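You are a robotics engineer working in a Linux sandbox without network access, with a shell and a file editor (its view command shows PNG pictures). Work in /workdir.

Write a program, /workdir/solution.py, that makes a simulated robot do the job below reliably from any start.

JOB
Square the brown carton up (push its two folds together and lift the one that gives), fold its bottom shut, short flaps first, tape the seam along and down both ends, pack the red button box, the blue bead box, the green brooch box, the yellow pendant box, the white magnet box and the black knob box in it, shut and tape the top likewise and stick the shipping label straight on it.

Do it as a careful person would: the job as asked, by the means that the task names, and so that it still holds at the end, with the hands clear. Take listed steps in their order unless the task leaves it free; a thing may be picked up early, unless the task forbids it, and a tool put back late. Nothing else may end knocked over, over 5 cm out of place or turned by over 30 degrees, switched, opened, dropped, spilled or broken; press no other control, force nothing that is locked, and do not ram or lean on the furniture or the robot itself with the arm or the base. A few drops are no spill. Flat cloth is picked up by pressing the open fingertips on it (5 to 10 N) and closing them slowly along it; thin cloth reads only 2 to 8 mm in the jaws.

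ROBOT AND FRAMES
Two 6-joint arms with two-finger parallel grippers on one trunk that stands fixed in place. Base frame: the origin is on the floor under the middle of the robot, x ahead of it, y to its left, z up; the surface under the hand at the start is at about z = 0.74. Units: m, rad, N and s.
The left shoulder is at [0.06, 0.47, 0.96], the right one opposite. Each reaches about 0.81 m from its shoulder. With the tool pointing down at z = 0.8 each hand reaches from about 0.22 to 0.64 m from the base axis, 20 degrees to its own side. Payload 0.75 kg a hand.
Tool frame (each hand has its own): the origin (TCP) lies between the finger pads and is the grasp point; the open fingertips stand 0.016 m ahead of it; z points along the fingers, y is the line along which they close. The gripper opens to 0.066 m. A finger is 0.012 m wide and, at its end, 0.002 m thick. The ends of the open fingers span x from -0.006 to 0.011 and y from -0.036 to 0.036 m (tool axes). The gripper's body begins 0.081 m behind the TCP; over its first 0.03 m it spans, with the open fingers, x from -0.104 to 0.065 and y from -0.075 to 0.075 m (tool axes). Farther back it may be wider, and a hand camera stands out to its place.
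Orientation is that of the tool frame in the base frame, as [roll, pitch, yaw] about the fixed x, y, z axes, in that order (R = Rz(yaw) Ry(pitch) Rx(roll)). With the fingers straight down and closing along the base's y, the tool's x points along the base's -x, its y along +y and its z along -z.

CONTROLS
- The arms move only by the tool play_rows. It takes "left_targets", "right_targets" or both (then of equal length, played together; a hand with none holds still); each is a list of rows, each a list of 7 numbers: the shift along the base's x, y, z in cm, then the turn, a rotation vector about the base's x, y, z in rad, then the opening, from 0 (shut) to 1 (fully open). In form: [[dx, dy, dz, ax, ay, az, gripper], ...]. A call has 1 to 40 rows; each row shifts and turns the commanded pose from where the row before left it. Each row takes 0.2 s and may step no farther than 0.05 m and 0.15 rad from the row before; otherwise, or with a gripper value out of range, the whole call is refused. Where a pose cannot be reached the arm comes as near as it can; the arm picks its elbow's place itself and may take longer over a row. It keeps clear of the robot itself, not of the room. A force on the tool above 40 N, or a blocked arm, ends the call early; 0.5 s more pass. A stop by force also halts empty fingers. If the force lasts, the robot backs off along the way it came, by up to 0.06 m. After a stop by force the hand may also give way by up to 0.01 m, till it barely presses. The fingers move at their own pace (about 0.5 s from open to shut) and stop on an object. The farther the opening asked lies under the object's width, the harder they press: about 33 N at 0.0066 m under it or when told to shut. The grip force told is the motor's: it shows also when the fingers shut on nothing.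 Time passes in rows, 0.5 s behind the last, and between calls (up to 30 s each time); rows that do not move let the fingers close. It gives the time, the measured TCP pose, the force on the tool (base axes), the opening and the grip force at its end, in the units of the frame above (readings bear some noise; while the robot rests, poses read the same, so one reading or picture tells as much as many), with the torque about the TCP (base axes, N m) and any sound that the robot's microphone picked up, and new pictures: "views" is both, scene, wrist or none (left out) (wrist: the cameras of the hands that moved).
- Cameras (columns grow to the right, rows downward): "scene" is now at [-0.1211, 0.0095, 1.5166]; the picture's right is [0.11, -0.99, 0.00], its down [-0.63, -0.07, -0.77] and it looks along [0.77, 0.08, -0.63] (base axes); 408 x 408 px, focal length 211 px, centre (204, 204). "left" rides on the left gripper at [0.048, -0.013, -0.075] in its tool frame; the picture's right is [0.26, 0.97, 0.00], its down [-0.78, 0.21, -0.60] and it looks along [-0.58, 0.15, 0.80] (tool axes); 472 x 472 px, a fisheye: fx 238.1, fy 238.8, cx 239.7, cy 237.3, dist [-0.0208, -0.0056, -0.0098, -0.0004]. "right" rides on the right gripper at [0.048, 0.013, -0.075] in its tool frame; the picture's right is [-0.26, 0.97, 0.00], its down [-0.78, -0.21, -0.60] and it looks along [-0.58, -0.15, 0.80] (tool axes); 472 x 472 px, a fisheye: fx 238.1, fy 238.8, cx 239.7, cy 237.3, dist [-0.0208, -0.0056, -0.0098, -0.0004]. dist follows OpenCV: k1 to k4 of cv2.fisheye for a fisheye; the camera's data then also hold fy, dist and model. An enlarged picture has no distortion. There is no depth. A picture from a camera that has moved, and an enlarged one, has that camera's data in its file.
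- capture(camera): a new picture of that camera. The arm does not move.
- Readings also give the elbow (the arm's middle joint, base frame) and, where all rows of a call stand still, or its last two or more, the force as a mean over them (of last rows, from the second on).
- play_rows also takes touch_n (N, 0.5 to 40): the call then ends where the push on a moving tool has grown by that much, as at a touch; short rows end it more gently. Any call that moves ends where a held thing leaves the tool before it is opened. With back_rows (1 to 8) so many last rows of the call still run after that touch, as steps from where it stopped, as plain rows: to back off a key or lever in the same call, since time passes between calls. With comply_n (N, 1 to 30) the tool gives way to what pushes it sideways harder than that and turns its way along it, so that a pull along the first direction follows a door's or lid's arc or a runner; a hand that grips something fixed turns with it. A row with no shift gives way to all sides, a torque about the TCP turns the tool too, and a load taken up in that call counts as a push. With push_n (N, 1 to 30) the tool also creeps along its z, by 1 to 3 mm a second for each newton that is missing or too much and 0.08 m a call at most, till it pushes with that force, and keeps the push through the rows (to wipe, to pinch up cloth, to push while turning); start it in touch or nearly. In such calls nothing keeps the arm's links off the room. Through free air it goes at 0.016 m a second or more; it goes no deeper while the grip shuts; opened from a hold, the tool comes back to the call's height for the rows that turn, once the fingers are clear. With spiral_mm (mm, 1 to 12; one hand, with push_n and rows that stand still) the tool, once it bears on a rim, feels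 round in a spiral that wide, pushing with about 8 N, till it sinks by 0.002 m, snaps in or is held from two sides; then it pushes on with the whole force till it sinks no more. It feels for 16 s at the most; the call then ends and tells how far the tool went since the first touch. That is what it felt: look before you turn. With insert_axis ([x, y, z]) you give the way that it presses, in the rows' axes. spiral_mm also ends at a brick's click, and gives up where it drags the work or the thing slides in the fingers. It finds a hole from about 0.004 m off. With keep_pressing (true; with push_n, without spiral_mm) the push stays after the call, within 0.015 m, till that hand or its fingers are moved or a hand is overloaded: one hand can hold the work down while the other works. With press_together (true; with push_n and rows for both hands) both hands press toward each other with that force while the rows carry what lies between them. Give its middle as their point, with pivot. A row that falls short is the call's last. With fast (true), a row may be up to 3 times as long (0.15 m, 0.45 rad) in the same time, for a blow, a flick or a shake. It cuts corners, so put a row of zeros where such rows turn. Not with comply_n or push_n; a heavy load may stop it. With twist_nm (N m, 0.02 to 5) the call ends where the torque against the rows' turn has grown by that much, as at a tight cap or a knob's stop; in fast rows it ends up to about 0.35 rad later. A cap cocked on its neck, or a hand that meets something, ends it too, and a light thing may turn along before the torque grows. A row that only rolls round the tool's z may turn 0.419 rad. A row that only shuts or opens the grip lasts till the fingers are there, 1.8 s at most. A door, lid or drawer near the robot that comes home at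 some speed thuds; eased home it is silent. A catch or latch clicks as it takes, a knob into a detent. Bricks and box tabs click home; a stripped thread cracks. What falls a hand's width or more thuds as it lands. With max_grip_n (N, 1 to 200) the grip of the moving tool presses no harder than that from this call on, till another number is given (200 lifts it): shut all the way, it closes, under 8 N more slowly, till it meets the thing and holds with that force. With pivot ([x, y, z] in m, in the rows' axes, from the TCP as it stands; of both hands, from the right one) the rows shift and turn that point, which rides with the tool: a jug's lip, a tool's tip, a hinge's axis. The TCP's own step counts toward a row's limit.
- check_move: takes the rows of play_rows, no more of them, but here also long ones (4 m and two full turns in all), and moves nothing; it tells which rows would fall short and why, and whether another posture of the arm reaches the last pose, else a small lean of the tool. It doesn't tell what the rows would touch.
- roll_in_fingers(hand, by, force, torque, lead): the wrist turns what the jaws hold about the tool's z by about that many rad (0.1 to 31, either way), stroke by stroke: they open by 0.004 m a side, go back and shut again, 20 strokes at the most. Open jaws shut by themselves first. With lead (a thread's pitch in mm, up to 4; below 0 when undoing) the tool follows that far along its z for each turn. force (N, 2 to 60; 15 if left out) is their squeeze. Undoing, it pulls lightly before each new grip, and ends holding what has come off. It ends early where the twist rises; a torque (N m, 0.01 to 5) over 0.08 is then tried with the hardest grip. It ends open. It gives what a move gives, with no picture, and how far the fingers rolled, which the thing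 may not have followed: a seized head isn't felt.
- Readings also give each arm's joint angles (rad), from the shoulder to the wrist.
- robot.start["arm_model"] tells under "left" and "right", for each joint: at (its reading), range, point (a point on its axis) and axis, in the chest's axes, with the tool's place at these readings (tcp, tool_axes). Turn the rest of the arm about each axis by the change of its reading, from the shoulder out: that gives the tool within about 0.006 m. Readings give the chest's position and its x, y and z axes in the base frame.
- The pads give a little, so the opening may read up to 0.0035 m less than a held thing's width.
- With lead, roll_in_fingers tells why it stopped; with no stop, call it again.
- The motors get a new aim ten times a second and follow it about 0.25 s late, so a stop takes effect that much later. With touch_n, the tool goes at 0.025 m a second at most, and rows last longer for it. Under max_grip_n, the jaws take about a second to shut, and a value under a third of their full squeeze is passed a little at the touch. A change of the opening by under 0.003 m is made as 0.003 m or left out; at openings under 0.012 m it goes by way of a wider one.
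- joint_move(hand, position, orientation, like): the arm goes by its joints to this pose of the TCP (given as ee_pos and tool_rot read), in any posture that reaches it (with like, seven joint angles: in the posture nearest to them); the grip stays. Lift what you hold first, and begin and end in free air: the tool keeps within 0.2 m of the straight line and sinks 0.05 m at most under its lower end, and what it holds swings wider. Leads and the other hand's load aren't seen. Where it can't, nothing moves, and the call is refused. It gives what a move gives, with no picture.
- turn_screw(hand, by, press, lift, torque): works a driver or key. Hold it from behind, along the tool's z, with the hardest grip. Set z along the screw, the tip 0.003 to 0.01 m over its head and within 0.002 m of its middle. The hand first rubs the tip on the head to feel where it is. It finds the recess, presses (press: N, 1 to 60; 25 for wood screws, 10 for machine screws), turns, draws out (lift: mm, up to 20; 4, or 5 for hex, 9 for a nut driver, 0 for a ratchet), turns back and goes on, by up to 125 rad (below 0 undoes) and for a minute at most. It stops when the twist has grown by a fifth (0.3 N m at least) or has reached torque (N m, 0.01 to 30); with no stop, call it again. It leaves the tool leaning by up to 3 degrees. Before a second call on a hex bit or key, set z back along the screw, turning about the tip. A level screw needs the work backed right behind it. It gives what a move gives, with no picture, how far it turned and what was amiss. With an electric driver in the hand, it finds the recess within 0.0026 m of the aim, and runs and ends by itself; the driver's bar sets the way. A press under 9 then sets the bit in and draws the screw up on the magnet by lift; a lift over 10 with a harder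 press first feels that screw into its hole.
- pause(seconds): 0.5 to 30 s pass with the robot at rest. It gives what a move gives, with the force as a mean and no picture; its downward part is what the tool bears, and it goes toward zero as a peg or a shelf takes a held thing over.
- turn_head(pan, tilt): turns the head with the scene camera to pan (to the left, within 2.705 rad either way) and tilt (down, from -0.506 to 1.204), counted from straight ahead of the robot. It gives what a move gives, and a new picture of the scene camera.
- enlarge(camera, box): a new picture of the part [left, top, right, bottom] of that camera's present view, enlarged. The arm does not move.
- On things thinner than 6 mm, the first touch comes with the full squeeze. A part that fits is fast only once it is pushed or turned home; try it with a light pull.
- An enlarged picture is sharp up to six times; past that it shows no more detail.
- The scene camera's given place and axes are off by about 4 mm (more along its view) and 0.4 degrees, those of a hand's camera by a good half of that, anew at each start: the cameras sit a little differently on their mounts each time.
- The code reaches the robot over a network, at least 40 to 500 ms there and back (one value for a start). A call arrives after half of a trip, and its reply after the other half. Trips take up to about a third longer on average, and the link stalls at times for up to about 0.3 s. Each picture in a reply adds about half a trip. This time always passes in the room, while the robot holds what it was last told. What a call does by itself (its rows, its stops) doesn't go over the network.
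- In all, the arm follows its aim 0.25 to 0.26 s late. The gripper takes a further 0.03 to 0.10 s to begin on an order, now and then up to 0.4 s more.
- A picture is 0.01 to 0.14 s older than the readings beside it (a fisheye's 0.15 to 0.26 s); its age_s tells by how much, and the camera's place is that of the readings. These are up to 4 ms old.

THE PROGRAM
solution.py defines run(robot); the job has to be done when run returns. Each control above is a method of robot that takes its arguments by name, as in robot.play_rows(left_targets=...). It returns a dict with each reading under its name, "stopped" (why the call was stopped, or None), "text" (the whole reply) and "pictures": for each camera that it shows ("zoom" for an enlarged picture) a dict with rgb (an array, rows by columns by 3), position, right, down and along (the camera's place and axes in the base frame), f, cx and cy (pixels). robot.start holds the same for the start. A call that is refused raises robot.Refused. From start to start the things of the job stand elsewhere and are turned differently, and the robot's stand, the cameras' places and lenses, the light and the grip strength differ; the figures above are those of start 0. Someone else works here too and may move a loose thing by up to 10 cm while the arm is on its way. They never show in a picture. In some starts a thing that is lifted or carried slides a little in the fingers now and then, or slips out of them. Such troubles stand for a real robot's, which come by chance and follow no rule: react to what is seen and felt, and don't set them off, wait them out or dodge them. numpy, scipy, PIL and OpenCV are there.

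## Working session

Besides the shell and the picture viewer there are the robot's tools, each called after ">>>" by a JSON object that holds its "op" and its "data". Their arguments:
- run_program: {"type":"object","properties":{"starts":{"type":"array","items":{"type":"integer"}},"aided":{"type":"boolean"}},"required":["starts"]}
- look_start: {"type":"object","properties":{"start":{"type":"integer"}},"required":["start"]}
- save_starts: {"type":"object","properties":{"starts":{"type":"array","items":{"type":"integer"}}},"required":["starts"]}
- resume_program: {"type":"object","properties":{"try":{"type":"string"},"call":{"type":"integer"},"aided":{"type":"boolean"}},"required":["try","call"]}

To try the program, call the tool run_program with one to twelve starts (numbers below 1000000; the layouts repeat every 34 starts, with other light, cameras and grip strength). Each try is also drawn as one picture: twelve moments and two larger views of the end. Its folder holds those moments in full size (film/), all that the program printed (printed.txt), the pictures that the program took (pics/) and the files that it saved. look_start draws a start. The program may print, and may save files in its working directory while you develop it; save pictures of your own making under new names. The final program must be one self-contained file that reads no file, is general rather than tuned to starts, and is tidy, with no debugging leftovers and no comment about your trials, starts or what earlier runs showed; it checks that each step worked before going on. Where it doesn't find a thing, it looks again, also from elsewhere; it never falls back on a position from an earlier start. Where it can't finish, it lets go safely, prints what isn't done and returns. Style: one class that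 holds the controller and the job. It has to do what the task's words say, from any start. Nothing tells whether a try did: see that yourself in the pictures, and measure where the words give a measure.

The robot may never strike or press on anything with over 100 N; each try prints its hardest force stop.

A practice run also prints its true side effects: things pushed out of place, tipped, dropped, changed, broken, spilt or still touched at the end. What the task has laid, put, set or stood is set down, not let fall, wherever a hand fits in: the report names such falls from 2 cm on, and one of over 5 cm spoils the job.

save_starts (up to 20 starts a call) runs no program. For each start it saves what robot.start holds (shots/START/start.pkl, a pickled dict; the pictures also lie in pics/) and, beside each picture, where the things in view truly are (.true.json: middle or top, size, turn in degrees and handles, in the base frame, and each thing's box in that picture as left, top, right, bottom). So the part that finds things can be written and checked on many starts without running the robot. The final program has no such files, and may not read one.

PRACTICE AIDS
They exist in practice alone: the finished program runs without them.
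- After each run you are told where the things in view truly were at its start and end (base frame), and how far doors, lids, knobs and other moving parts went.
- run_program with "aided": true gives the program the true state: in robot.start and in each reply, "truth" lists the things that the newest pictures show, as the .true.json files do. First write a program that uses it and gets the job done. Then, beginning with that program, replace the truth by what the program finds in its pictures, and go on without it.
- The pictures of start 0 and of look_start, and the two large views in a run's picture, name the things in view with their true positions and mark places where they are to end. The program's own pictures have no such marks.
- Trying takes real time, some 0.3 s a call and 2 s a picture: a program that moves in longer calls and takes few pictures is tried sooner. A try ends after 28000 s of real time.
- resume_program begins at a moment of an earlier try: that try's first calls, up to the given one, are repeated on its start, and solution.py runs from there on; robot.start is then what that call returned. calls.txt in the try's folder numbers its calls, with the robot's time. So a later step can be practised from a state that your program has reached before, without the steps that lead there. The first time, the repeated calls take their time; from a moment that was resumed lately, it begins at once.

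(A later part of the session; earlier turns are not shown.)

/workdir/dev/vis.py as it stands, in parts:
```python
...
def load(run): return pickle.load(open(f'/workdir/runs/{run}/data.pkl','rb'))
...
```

```bash
cd /workdir && sed -n 1,215p src/a_base.py; cat dev/vis.py dev/dv.py dev/lg.py dev/x3.py
```

```text
"""Squares up a flat carton, tapes its bottom, packs six boxes, tapes its top and labels it.

Lengths are in metres, joint angles in radians and all other angles in degrees.
A waypoint is (position, axes, opening), where None keeps what the hand has.
A block is (centre, axes, half sizes); things and arms are modelled as lists of blocks.
The carton's length lies along u, at the heading phi; v is level and points to the right of u.
"""
from contextlib import suppress
from itertools import islice, product, takewhile
from types import SimpleNamespace

import cv2
import numpy as np
from scipy.ndimage import map_coordinates
from scipy.optimize import minimize
from scipy.spatial.transform import Rotation

LEFT, RIGHT = 'left', 'right'
SIDE = {LEFT: 1, RIGHT: -1}
UP = np.array([0.0, 0.0, 1.0])

TABLE, BOARD, FEEDER = 0.74, 0.752, 0.827
# Things are sought up to this x; behind it stands the leaflet, whose drawings look like them.
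FARTHEST = 0.62
LENGTH, WIDTH, HEIGHT, FLAP, CARD = 0.21, 0.15, 0.096, 0.075, 0.004
LYING, INVERTED, UPRIGHT = 'lying', 'inverted', 'upright'
RIM = {INVERTED: 0.912, UPRIGHT: 0.839}
TAPING_HEADING = 149
NEAR_FLAP, LEFT_FLAP, FAR_FLAP, RIGHT_FLAP = range(4)
GUN, LABEL = 'tape gun', 'shipping label'
# The boxes in their order, with the colours of their lids as shares of the white of their stickers.
BOXES = {'red button box': (0.75, 0.28, 0.24), 'blue bead box': (0.29, 0.45, 0.72),
         'green brooch box': (0.34, 0.57, 0.38), 'yellow pendant box': (0.92, 0.77, 0.22),
         'white magnet box': (0.97, 0.98, 1.0), 'black knob box': (0.23, 0.23, 0.23)}
BOX_HALF = np.array([0.026, 0.026, 0.017])
# The places in the carton as (column, row), in the order in which they are filled.
SLOTS, COLUMN, ROW = [(column, row) for row in (1, -1) for column in (1, -1, 0)], 0.056, 0.036
LABEL_HALF, LABEL_ASIDE = np.array([0.057, 0.038, 0.0003]), -0.026
# Places on the tape gun: x runs toward its nose and z up, as it lies on its board.
GUN_GRIP = np.array([-0.038, -0.017, -0.009])
GUN_ROLL = np.array([0.038, 0.0105, 0.0])
GUN_ROLLER = np.array([0.141, -0.051, 0.0])
GUN_HALF_HEIGHT = 0.029
# How far the fingers lean toward the gun's nose, for the arm to reach all of the seam.
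GUN_LEAN = {INVERTED: 26, UPRIGHT: 32}


# ---------------------------------------------------------------- geometry

def vec(*parts):
    return np.array(parts, float)


def norm(a):
    return np.linalg.norm(a, axis=-1)


def unit(a):
    return a / (norm(a)[..., None] + 1e-12)


def sin(angle):
    return np.sin(np.radians(angle))


def cos(angle):
    return np.cos(np.radians(angle))


def wrap(angle, period=360):
    return (angle + period / 2) % period - period / 2


def rot_x(angle):
    c, s = cos(angle), sin(angle)
    return np.array([[1, 0, 0], [0, c, -s], [0, s, c]])


def rot_y(angle):
    c, s = cos(angle), sin(angle)
    return np.array([[c, 0, s], [0, 1, 0], [-s, 0, c]])


def rot_z(angle):
    c, s = cos(angle), sin(angle)
    return np.array([[c, -s, 0], [s, c, 0], [0, 0, 1]])


def turn_of(matrix):
    return Rotation.from_matrix(matrix).as_rotvec()


def turned(rotation_vector):
    return Rotation.from_rotvec(rotation_vector).as_matrix()


def heading_of(direction):
    return np.degrees(np.arctan2(direction[1], direction[0]))


def level_axes(phi):
    return vec(cos(phi), sin(phi), 0), vec(sin(phi), -cos(phi), 0)


def aim(heading, lean, roll=0):
    """Axes of a tool whose fingers lean from straight down toward a heading."""
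    return rot_z(heading) @ rot_y(180 - lean) @ rot_z(roll)


def tip(point, axes, opening):
    """Waypoint that puts the middle of the fingertips at a point."""
    return point - 0.016 * axes[:, 2], axes, opening


def tip_corner(point, axes):
    """Waypoint that puts the leading corners of the open fingertips at a point."""
    return point - axes @ vec(-0.006, 0, 0.016), axes, 0.8


def listed(left, right):
    """The hands that have a waypoint or a list of them, each with a list."""
    return {hand: route if isinstance(route, list) else [route]
            for hand, route in ((LEFT, left), (RIGHT, right)) if route is not None}


def block(low, high):
    low, high = vec(*low), vec(*high)
    return (low + high) / 2, np.eye(3), np.abs(high - low) / 2


def placed(blocks, origin, axes):
    return [(origin + axes @ centre, axes @ own, half) for centre, own, half in blocks]


def stacked(blocks):
    return [np.array(part) for part in zip(*blocks)]


def skin(blocks, spacing=0.025):
    """Points spread over blocks."""
    points = []
    for centre, axes, half in blocks:
        steps = [np.linspace(-h, h, int(2 * h / spacing) + 2) for h in half]
        points.append(centre + np.stack(np.meshgrid(*steps), -1).reshape(-1, 3) @ axes.T)
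    return np.vstack(points)


def distances(points, blocks):
    centres, axes, halves = stacked(blocks)
    local = (points[None] - centres[:, None]) @ axes
    return norm(np.maximum(np.abs(local) - halves[:, None], 0)).min(0)


def clearance(points, blocks):
    return distances(points, blocks).min()


# ---------------------------------------------------------------- the things

ROOM = [block((0.25, -0.9, 0.6), (1.0, 0.9, TABLE)),
        block((-0.2, -0.7, 0.6), (0.18, 0.7, 0.83)),
        block((0.68, -0.3, TABLE), (0.8, 0.35, 1.0))]


def changed(thing, **changes):
    return SimpleNamespace(**{**vars(thing), **changes})


def loose(name, centre, phi=0):
    """A box, the gun or the label; `rest` tells how it is tipped, as it may be after a fall."""
    return SimpleNamespace(name=name, centre=centre, phi=phi, rest=np.eye(3), home=None, lost_at=None)


def axes_of(thing):
    return rot_z(thing.phi) @ thing.rest


def placed_thing(thing, origin, phi):
    return changed(thing, centre=origin + rot_z(phi) @ thing.centre, phi=thing.phi + phi)


def same_place(thing, before):
    return norm(thing.centre - before.centre) < 0.012 and abs(wrap(thing.phi - before.phi, 90)) < 6


def carton_blocks(carton):
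    """The four walls, the four flaps of the end that is worked on, and those of the other end."""
    u, v = level_axes(carton.phi)
    if carton.stance == LYING:
        across, end, height = UP, -v, TABLE + CARD + WIDTH / 2 * sin(carton.theta)
    else:
        across, end, height = v, UP, RIM[carton.stance] - HEIGHT / 2
    middle = carton.centre + height * UP
    slant = sin(carton.theta) * across - cos(carton.theta) * u
    facing = cos(carton.theta) * across + sin(carton.theta) * u
    sides = [(-WIDTH / 2 * slant, u, -across), (LENGTH / 2 * u, slant, facing),
             (WIDTH / 2 * slant, u, across), (-LENGTH / 2 * u, slant, -facing)]
    blocks = [(middle + place + CARD / 2 * out, np.c_[along, end, out],
               vec(WIDTH if i % 2 else LENGTH, HEIGHT, CARD) / 2)
              for i, (place, along, out) in enumerate(sides)]
    for way, angles in ((end, carton.flaps), (-end, [90 * (carton.stance == UPRIGHT)] * 4)):
        for i, ((place, along, out), angle) in enumerate(zip(sides, angles)):
            hinge = middle + place + CARD / 2 * out + (HEIGHT / 2 - i % 2 * CARD) * way
            reach, face = cos(angle) * way - sin(angle) * out, cos(angle) * out + sin(angle) * way
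            blocks.append((hinge + FLAP / 2 * reach, np.c_[along, reach, face],
                           vec(WIDTH - 0.01 if i % 2 else LENGTH - 0.006, FLAP, CARD) / 2))
    return blocks


def gun_blocks(origin, axes):
    """The handle, the roll and the nose."""
    return placed([block((-0.1535, -0.028, -0.016), (-0.024, -0.006, 0.016)),
                   *[(GUN_ROLL, rot_z(a), vec(0.051, 0.021, GUN_HALF_HEIGHT)) for a in (0, 45, 90, 135)],
                   block((0.09, -0.063, -0.029), (0.153, -0.02, 0.029))], origin, axes)

import sys,pickle,glob,time; sys.path.insert(0,'/workdir')
import solution as S
from solution import *
cv2.setNumThreads(1)
def load(run): return pickle.load(open(f'/workdir/runs/{run}/data.pkl','rb'))
def raw(e,k=0):
    v=e['views'][k]; return changed(v,rgb=cv2.imdecode(v.rgb,1))
def view_of(e,k=0,noload=False):
    body=[b for h in SIDE for b in (e['body'][h][:11]+e['body'][h][-1:] if noload else e['body'][h])]
    return with_edges(raw(e,k),body)
def draw(v,*shapes,k=2):
    im=cv2.resize(v.rgb[...,::-1],None,fx=k,fy=k,interpolation=cv2.INTER_CUBIC)
    if hasattr(v,'clear'): im[cv2.resize(v.clear,None,fx=k,fy=k)==0,0]=160
    for sh,col in zip(shapes,((0,255,0),(255,0,255))):
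        m,s=outline(sh,v,10); a,b=project(v,m-.2*s)[0],project(v,m+.2*s)[0]
        for p,q in zip(a,b): cv2.line(im,tuple(int(x) for x in ((p+.5)*k-.5).round()),tuple(int(x) for x in ((q+.5)*k-.5).round()),col,1)
    return im
def sheet(ims,n=3):
    ims=[cv2.resize(i,ims[0].shape[1::-1]) for i in ims]; n=min(n,len(ims))
    while len(ims)%n: ims.append(ims[0]*0)
    cv2.imwrite('/workdir/v.png',np.vstack([np.hstack(ims[i:i+n]) for i in range(0,len(ims),n)]))
"""python3 dev/dv.py RUN [indices...] -> v.png of data.pkl views; no indices lists them"""
import sys,pickle,cv2,numpy as np
d=pickle.load(open(f'/workdir/runs/{sys.argv[1]}/data.pkl','rb'))
if len(sys.argv)<3: print(' | '.join(f"{i} {e['kind'][:6]} {e['tag'].split(':')[0]}" for i,e in enumerate(d))); sys.exit()
ims=[cv2.resize(cv2.imdecode(v.rgb,1)[...,::-1],(408,408)) for i in sys.argv[2:] for v in d[int(i)]['views']]
n=min(len(ims),4) if len(ims) not in (5,6,9) else 3
while len(ims)%n: ims.append(ims[0]*0)
cv2.imwrite('/workdir/v.png',np.vstack([np.hstack(ims[i:i+n]) for i in range(0,len(ims),n)]))
"""python3 dev/lg.py RUN [t0 t1]: odd lines only, or all lines in a time span"""
import sys,re,numpy as np
for l in open(f'/workdir/runs/{sys.argv[1]}/log.txt'):
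    t=int(l.split()[0][1:]); l=re.sub(r'\[ +','[',re.sub(r' +',' ',l.rstrip()))
    if len(sys.argv)>2:
        if int(sys.argv[2])<=t<=int(sys.argv[3]): print(l[:170])
        continue
    nums=lambda k:[np.linalg.norm([float(x) for x in m.split()]) for m in re.findall(k+r'\[([-\d ]+)\]',l)] or [0]
    free=not re.search('/(push|roll|grip)',l)
    if max(nums(' F'))>(19 if free else 26) or max(nums(' e'))>(9 if free else 31 if 'roll' in l else 21) or max(nums('off '))>14 or re.search('STOP|FAIL|FALLEN|PLAN|SLIP|LABEL|END|RETRY|thud',l): print(l[:170])
class Slip(Own):
    """injects drops: BOXDROPS boxes, and the gun in each taping with the chances GUNDROP"""
    def survey(s):
        super().survey(); s.rng = np.random.default_rng(int(s.gun.centre[0] * 1e7) + SEED); s.arm_drops()
    def spread_flaps(s):
        super().spread_flaps()
        if s.rng.random() < SHOVE:
            s.say('SHOVE')
            with suppress(RuntimeError): s.shift_carton(s.packing_spot + vec(s.rng.uniform(0.03, 0.1), s.rng.uniform(-0.05, -0.0), 0), 90 + s.rng.uniform(-15, 15))
    def arm_drops(s):
        s.plan = {n: s.rng.uniform(1, 27) for n in s.rng.choice(list(BOXES), BOXDROPS, replace=False)}
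        s.plan.update({st: s.rng.uniform(1, GUNROWS) for st, p in zip((INVERTED, UPRIGHT), GUNDROP) if s.rng.random() < p})
    def play(s, paths, touching=(), **k):
        h, key = (LEFT, s.held_box.name) if s.held_box else (RIGHT, s.carton.stance) if s.held_gun else (None, None)
        if h in paths and key in getattr(s, 'plan', {}) and not (h == RIGHT and touching):
            if s.plan[key] < len(paths[h]):
                n = int(s.plan.pop(key)) + 1; q = paths[h][n - 1][0]; s.say('SLIP', key, caller(), n, len(paths[h]))
                Own.play(s, {h: paths[h][:n] + [(q, .95 if h == LEFT else .55)] * 4 + [(q, 0)] * 4}, SIDE, max_grip_n=200)
                raise RuntimeError('the held thing left the tool')
            s.plan[key] -= len(paths[h])
        super().play(paths, touching, **k)
SHOVE = globals().get('SHOVE', 0); SEED = globals().get('SEED', 0); GUNROWS = globals().get('GUNROWS', 70)
```

View /workdir/runs/090_start41/film.png

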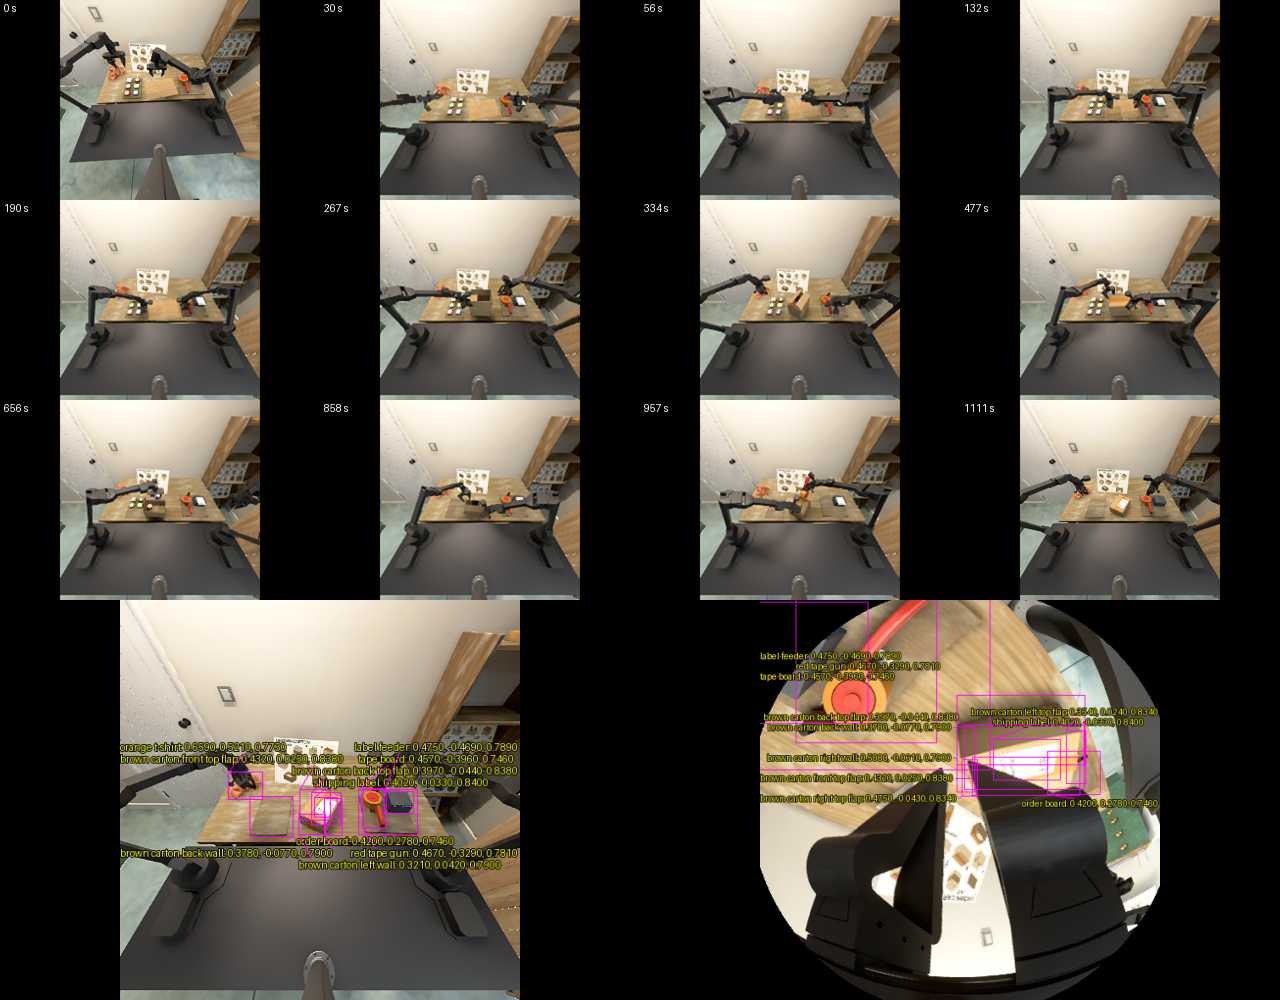

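```bash
cd /workdir; cat runs/090_start41/printed.txt | tail -20
```

```text
t587 STOP pick_box:1716/arrive stopped in row 2 (left hand): the force on the tool passed its limit at 48 N (the readings are from after the stop); the commanded pose is now the mea
t587 RETRY stopped in row 2 (left hand): the force on the tool passed its limit at 48 N (the readings ['pack_box:1809', 'fetch_box:1779']
t1110 END upr [414  -9] phi151 th91 f[90 90 90 90] tilt[1 1 1] age0 real 2074
```

```bash
cd /workdir/dev && cat > tp.py <<'EOF'
import sys,pickle,cv2,numpy as np,glob
ims=[]
for r in sys.argv[1:]:
  for f in sorted(glob.glob(f'/workdir/runs/{r}/data.pkl')):
    d=pickle.load(open(f,'rb'))
    for e in d:
        if e['kind']=='tape':
            im=cv2.imdecode(e['views'][0].rgb,1)[...,::-1]; n=len(im)
            im=cv2.resize(im[n//8:-n//8,n//8:-n//8],(300,300)).copy(); cv2.putText(im,f.split('start')[1].split('/')[0]+' '+e['prior'].stance[:3],(3,14),0,.5,(0,255,255)); ims.append(im)
n=min(5,len(ims))
while len(ims)%n: ims.append(ims[0]*0)
cv2.imwrite('/workdir/v.png',np.vstack([np.hstack(ims[i:i+n]) for i in range(0,len(ims),n)]))
EOF
python3 tp.py '090_*'
```

```text
(no output)
```

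View /workdir/v.png

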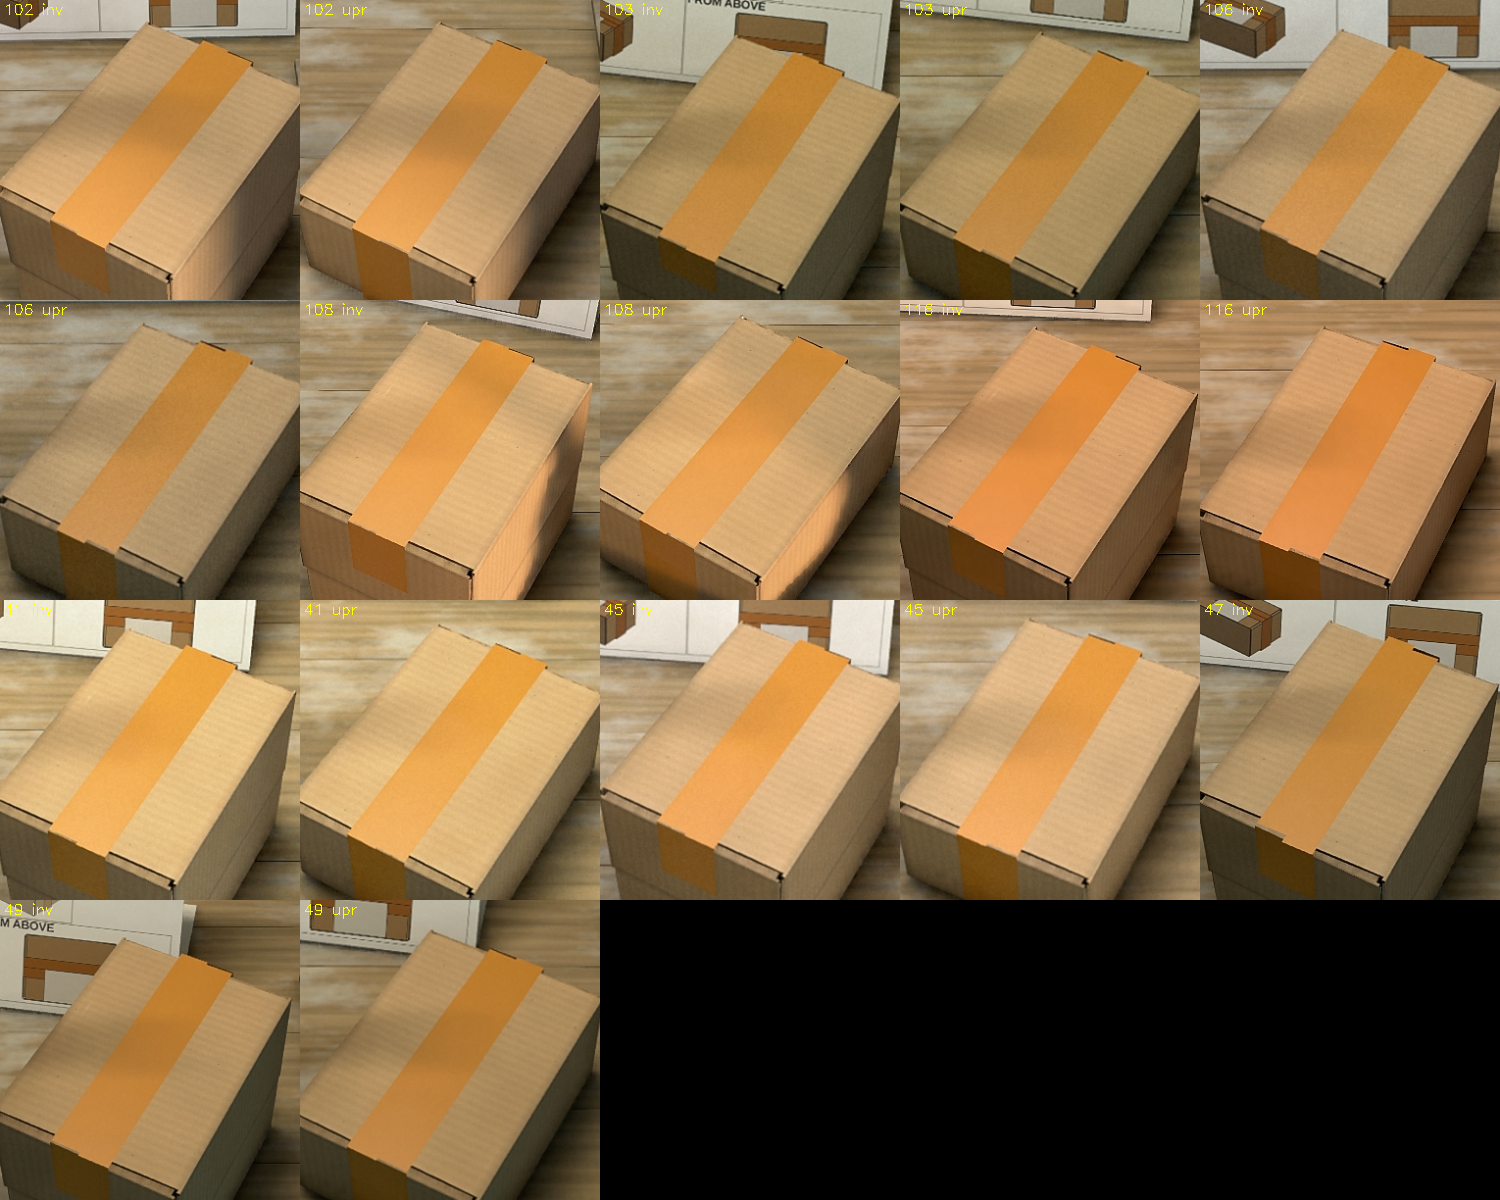

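```bash
cd /workdir && grep -n "==" runs/090_start47/log.txt | tail -5; python3 dev/lg.py 090_start47 495 560; python3 dev/dv.py 090_start47; for r in 41 45 49 102 103 106 108 116; do echo $r; grep -A7 "== 9" runs/090_start$r/log.txt | sed 's/  */ /g' | grep -E "push_both|move_both" | cut -c1-150; done
```

```text
110:t293 == 6 lay_tape real 618
178:t453 == 7 return_gun real 944
183:t467 == 8 lay_on_side real 965
200:t503 == 9 set_upright real 1021
209:t520 == 10 spread_flaps real 1050
t495 roll_over:1651/push l[429 121 863] e[5 7 0] F[-12 16 7] w0.0 r[442 -115 863] e[6 -7 0] F[-10 -14 4] w0.0
t498 roll_over:1653/push_both l[406 113 913] e[4 6 -2] F[8 2 -3] w0.0 r[409 -123 913] e[5 -8 -3] F[8 -2 -2] w0.0
t501 roll_over:1654/push_both l[364 113 855] e[7 7 0] F[3 7 7] w0.0 r[365 -124 853] e[8 -8 -2] F[2 -9 6] w0.0
t503 roll_over:1655/move_both l[356 175 917] e[-1 1 -1] F[4 -4 -2] w0.0 r[358 -185 917] e[2 -1 -1] F[4 3 -2] w0.0
t503 LOOK roll_over:1658/find_carton lyi [357 -10] phi90 th92 f[90 90 90 90] q0.19 off [10 -5] err[-2 -3] -0 5 lyi tf[90 90 90 90] tilt[1 1 1]
t503 == 9 set_upright real 1021
t507 roll_over:1649/approach_carton l[399 160 911] e[1 0 2] F[-7 4 0] w0.0 r[400 -177 910] e[-1 2 1] F[-8 -3 0] w0.0
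t507 LOOK roll_over:1649/approach_carton lyi [357 -10] phi91 th92 f[90 90 90 90] q0.19 off [0 0] err[-2 -3] 0 5 lyi tf[90 90 90 90] tilt[1 1 2]
t510 roll_over:1650/arrive l[398 128 868] e[0 -1 -1] F[-8 4 2] w0.0 r[403 -148 870] e[1 1 0] F[-8 -4 3] w0.0
t512 roll_over:1651/push l[403 109 869] e[4 7 0] F[-11 16 5] w0.0 r[406 -128 868] e[4 -7 -1] F[-9 -13 4] w0.0
t515 roll_over:1653/push_both l[359 158 899] e[3 6 -2] F[7 3 -1] w0.0 r[363 -79 900] e[7 -9 0] F[4 -4 1] w0.0
t518 roll_over:1654/push_both l[327 168 837] e[9 7 4] F[2 15 13] w0.0 r[331 -70 843] e[13 -9 10] F[-2 -20 17] w0.0
t520 roll_over:1655/move_both l[317 230 895] e[-1 1 -1] F[0 0 -5] w0.0 r[317 -132 894] e[0 -3 -2] F[4 4 -3] w0.0
t520 LOOK roll_over:1658/find_carton upr [288 52] phi91 th92 f[0 0 0 0] q0.20 off [-77 2] err[-1 3] 1 -1 upr tf[0 1 1 1] tilt[0 1 1]
t520 == 10 spread_flaps real 1050
t526 shift_carton:1397/approach_carton l[372 209 862] e[2 1 0] F[-7 2 1] r[206 -105 861] e[1 -1 -1] F[1 0 3]
t526 LOOK shift_carton:1397/approach_carton upr [288 52] phi91 th92 f[0 0 0 0] q0.19 off [0 0] err[-1 3] 1 -1 upr tf[1 1 1 1] tilt[0 1 1]
t528 shift_carton:1398/arrive l[364 174 835] e[0 14 14] F[-6 4 2] r[208 -80 846] e[-3 -23 24] F[-1 -5 2]
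t529 shift_carton:1398/arrive l[364 160 822] e[0 0 0] F[-6 5 2] r[208 -80 846] e[-3 -23 24] F[-1 -4 2]
t530 shift_carton:1399/push_both l[355 152 821] e[-63 18 0] F[7 -5 -2] r[209 -75 843] e[-102 -42 22] F[-2 -6 1]
t531 shift_carton:1400/move_both l[364 164 823] e[-85 -41 -39] F[-2 1 -3] r[209 -75 843] e[-71 29 -18] F[-2 -6 1]
t535 step_aside:961/wait_at l[385 289 1017] e[5 -1 -3] F[6 -3 1] r[379 -246 1010] e[-1 4 -10] F[1 1 -4]
t535 LOOK shift_carton:1404/find_carton upr [284 47] phi92 th92 f[0 0 0 0] q0.19 off [-82 -3] err[-1 3] 1 -1 upr tf[0 1 1 1] tilt[1 1 1]
t540 shift_carton:1397/approach_carton l[364 202 863] e[0 -2 2] F[-5 4 0] r[202 -111 861] e[0 -1 -1] F[0 2 4]
t540 LOOK shift_carton:1397/approach_carton upr [284 47] phi92 th92 f[0 0 0 0] q0.18 off [0 0] err[-1 3] 1 -1 upr tf[1 1 1 1] tilt[1 1 1]
t542 shift_carton:1398/arrive l[361 190 848] e[3 33 26] F[-5 4 1] r[204 -96 850] e[-5 -33 29] F[-1 -5 2]
t543 shift_carton:1398/arrive l[361 156 822] e[2 -1 1] F[-6 3 1] r[204 -96 850] e[-5 -33 28] F[-1 -4 2]
t544 shift_carton:1399/push_both l[351 149 821] e[-68 15 0] F[8 -5 -3] r[204 -96 850] e[-107 -62 28] F[0 -6 2]
t546 shift_carton:1400/move_both l[381 216 879] e[-69 11 17] F[6 -4 -2] r[170 -163 893] e[-110 -58 32] F[1 6 -2]
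t548 step_aside:961/wait_at l[379 291 1020] e[-1 1 0] F[7 -4 2] r[379 -249 1021] e[-1 1 1] F[-6 -4 -3]
t548 LOOK shift_carton:1404/find_carton upr [279 44] phi92 th92 f[0 0 0 0] q0.20 off [-86 -6] err[-1 3] 0 -1 upr tf[0 1 1 1] tilt[1 0 1]
t553 shift_carton:1397/approach_carton l[358 202 863] e[-1 0 1] F[-8 3 0] r[200 -115 861] e[1 -2 -1] F[0 0 3]
t553 LOOK shift_carton:1397/approach_carton upr [279 44] phi92 th92 f[0 0 0 0] q0.18 off [0 0] err[-1 3] 1 -1 upr tf[1 1 1 1] tilt[1 1 1]
t556 shift_carton:1398/arrive l[355 171 835] e[2 16 13] F[-6 3 1] r[201 -95 850] e[-5 -29 29] F[-1 -6 1]
t557 shift_carton:1398/arrive l[353 155 821] e[1 0 0] F[-5 4 2] r[201 -95 850] e[-5 -29 29] F[-1 -6 2]
t558 shift_carton:1399/push_both l[345 146 822] e[-74 13 1] F[7 -4 -3] r[201 -95 850] e[-110 -61 29] F[-2 -6 2]
t559 shift_carton:1400/move_both l[376 214 881] e[-74 9 19] F[6 -4 -2] r[168 -162 896] e[-112 -57 34] F[1 5 -2]
0 red bu sought | 1 blue b sought | 2 green  sought | 3 yellow sought | 4 white  sought | 5 black  sought | 6 tape g sought | 7 shippi sought | 8 carton survey | 9 carton slide_flat | 10 carton slide_flat | 11 carton crack_open | 12 carton crack_open | 13 carton square_up | 14 carton stand_up | 15 carton stand_up | 16 carton crease_left_flap | 17 carton fold_flaps | 18 carton shift_carton | 19 carton shift_carton | 20 carton shift_carton | 21 carton shift_carton | 22 carton shut_end | 23 carton shut_end | 24 carton shift_carton | 25 carton shift_carton | 26 tape g fetch_gun | 27 held find_held_gun | 28 held find_held_gun | 29 held find_held_gun | 30 carton lay_tape | 31 held find_held_gun | 32 held find_held_gun | 33 carton lay_tape | 34 carton lay_tape | 35 tape tape_is_on | 36 carton shift_carton | 37 carton shift_carton | 38 carton roll_over | 39 carton roll_over |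 40 carton roll_over | 41 carton roll_over | 42 carton shift_carton | 43 carton shift_carton | 44 carton shift_carton | 45 carton shift_carton | 46 carton shift_carton | 47 carton shift_carton | 48 carton shift_carton | 49 carton shift_carton | 50 carton shift_carton | 51 carton shift_carton | 52 fail free_hands | 53 carton attempt | 54 carton shift_carton | 55 carton shift_carton | 56 carton shift_carton | 57 carton shift_carton | 58 carton shift_carton | 59 carton shift_carton | 60 carton shift_carton | 61 carton shift_carton | 62 carton shift_carton | 63 carton shift_carton | 64 fail free_hands | 65 carton attempt | 66 carton shift_carton | 67 carton shift_carton | 68 carton shift_carton | 69 carton shift_carton | 70 carton shift_carton | 71 carton shift_carton | 72 carton shift_carton | 73 carton shift_carton | 74 carton shift_carton | 75 carton shift_carton | 76 fail free_hands | 77 carton attempt | 78 carton shift_carton | 79 carton shift_carton | 80 carton shift_carton | 81 carton shift_carton | 82 carton shift_carton | 83 carton shift_carton | 84 carton shift_carton | 85 carton shift_carton | 86 carton shift_carton | 87 carton shift_carton | 88 fail free_hands
41
t509 roll_over:1653/push_both l[357 158 897] e[ 2 6 -3] F[ 7 3 -2] w0.0 r[360 -78 897] e[ 5 -8 -3] F[ 6 0 -2] w0.0
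t512 roll_over:1654/push_both l[321 167 830] e[ 3 6 -3] F[2 7 3] w0.0 r[322 -70 828] e[ 4 -8 -5] F[ 2 -7 3] w0.0
t514 roll_over:1655/move_both l[318 227 897] e[ 0 -1 0] F[ 2 -2 -3] w0.0 r[ 318 -131 898] e[ 0 -1 1] F[ 6 4 -2] w0.0
45
t604 roll_over:1653/push_both l[360 162 897] e[ 5 8 -3] F[ 8 5 -2] w0.0 r[360 -75 894] e[ 4 -6 -7] F[ 6 -2 -2] w0.0
t608 roll_over:1654/push_both l[323 170 832] e[ 6 8 -1] F[3 9 4] w0.0 r[324 -67 829] e[ 7 -6 -4] F[ 2 -9 5] w0.0
t609 roll_over:1655/move_both l[319 228 898] e[ 1 -1 1] F[ 2 -3 -3] w0.0 r[ 317 -128 895] e[ 0 2 -2] F[ 4 6 -4] w0.0
49
t420 roll_over:1653/push_both l[359 170 896] e[ 5 8 -5] F[ 7 5 -3] w0.0 r[346 -68 895] e[ 3 -8 -6] F[ 2 -9 3] w0.0
t424 roll_over:1654/push_both l[323 169 831] e[ 5 7 -2] F[3 9 5] w0.0 r[325 -69 831] e[ 7 -8 -3] F[ 3 -10 7] w0.0
102
t506 roll_over:1653/push_both l[359 164 900] e[ 4 6 -1] F[ 7 5 -2] w0.0 r[359 -72 895] e[ 3 -7 -5] F[ 7 -2 -2] w0.0
t509 roll_over:1654/push_both l[324 169 834] e[6 8 0] F[5 9 5] w0.0 r[323 -67 830] e[ 5 -6 -3] F[ 4 -6 5] w0.0
103
t529 roll_over:1653/push_both l[359 161 898] e[ 4 8 -3] F[ 7 4 -2] w0.0 r[359 -76 896] e[ 4 -7 -4] F[ 6 -4 -3] w0.0
t533 roll_over:1654/push_both l[324 169 832] e[ 6 8 -1] F[ 4 10 5] w0.0 r[327 -69 833] e[ 9 -8 -1] F[ 3 -9 6] w0.0
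t535 roll_over:1655/move_both l[316 231 898] e[-1 1 1] F[ 0 -1 -4] w0.0 r[ 318 -131 896] e[ 0 -1 -1] F[ 4 5 -3] w0.0
106
t579 roll_over:1653/push_both l[361 159 897] e[ 4 6 -3] F[ 7 3 -3] w0.0 r[361 -78 896] e[ 4 -8 -4] F[ 7 -2 -1] w0.0
t582 roll_over:1654/push_both l[324 168 832] e[ 6 6 -1] F[ 3 10 7] w0.0 r[323 -69 830] e[ 6 -8 -3] F[ 3 -12 7] w0.0
t584 roll_over:1655/move_both l[318 228 896] e[ 1 -1 0] F[ 0 -1 -4] w0.0 r[ 317 -130 896] e[-1 -1 0] F[ 4 5 -3] w0.0
108
t441 roll_over:1653/push_both l[358 160 897] e[ 4 7 -3] F[ 7 4 -2] w0.0 r[359 -76 896] e[ 5 -7 -5] F[ 7 -1 -4] w0.0
t444 roll_over:1654/push_both l[323 167 833] e[5 5 0] F[4 6 6] w0.0 r[324 -69 832] e[ 6 -8 -1] F[ 2 -9 6] w0.0
t446 roll_over:1655/move_both l[318 229 895] e[ 0 0 -1] F[-1 -1 -5] w0.0 r[ 320 -131 897] e[ 2 -2 0] F[ 5 6 -2] w0.0
116
t537 roll_over:1653/push_both l[357 162 899] e[ 3 9 -1] F[ 6 4 -1] w0.0 r[359 -76 898] e[ 4 -7 -2] F[ 6 -2 -3] w0.0
t540 roll_over:1654/push_both l[322 169 832] e[ 4 8 -1] F[ 2 10 6] w0.0 r[327 -69 831] e[ 9 -8 -2] F[ 3 -11 7] w0.0
t542 roll_over:1655/move_both l[316 229 897] e[-2 0 1] F[ 0 -2 -4] w0.0 r[ 320 -129 896] e[2 0 0] F[ 4 6 -2] w0.0
```

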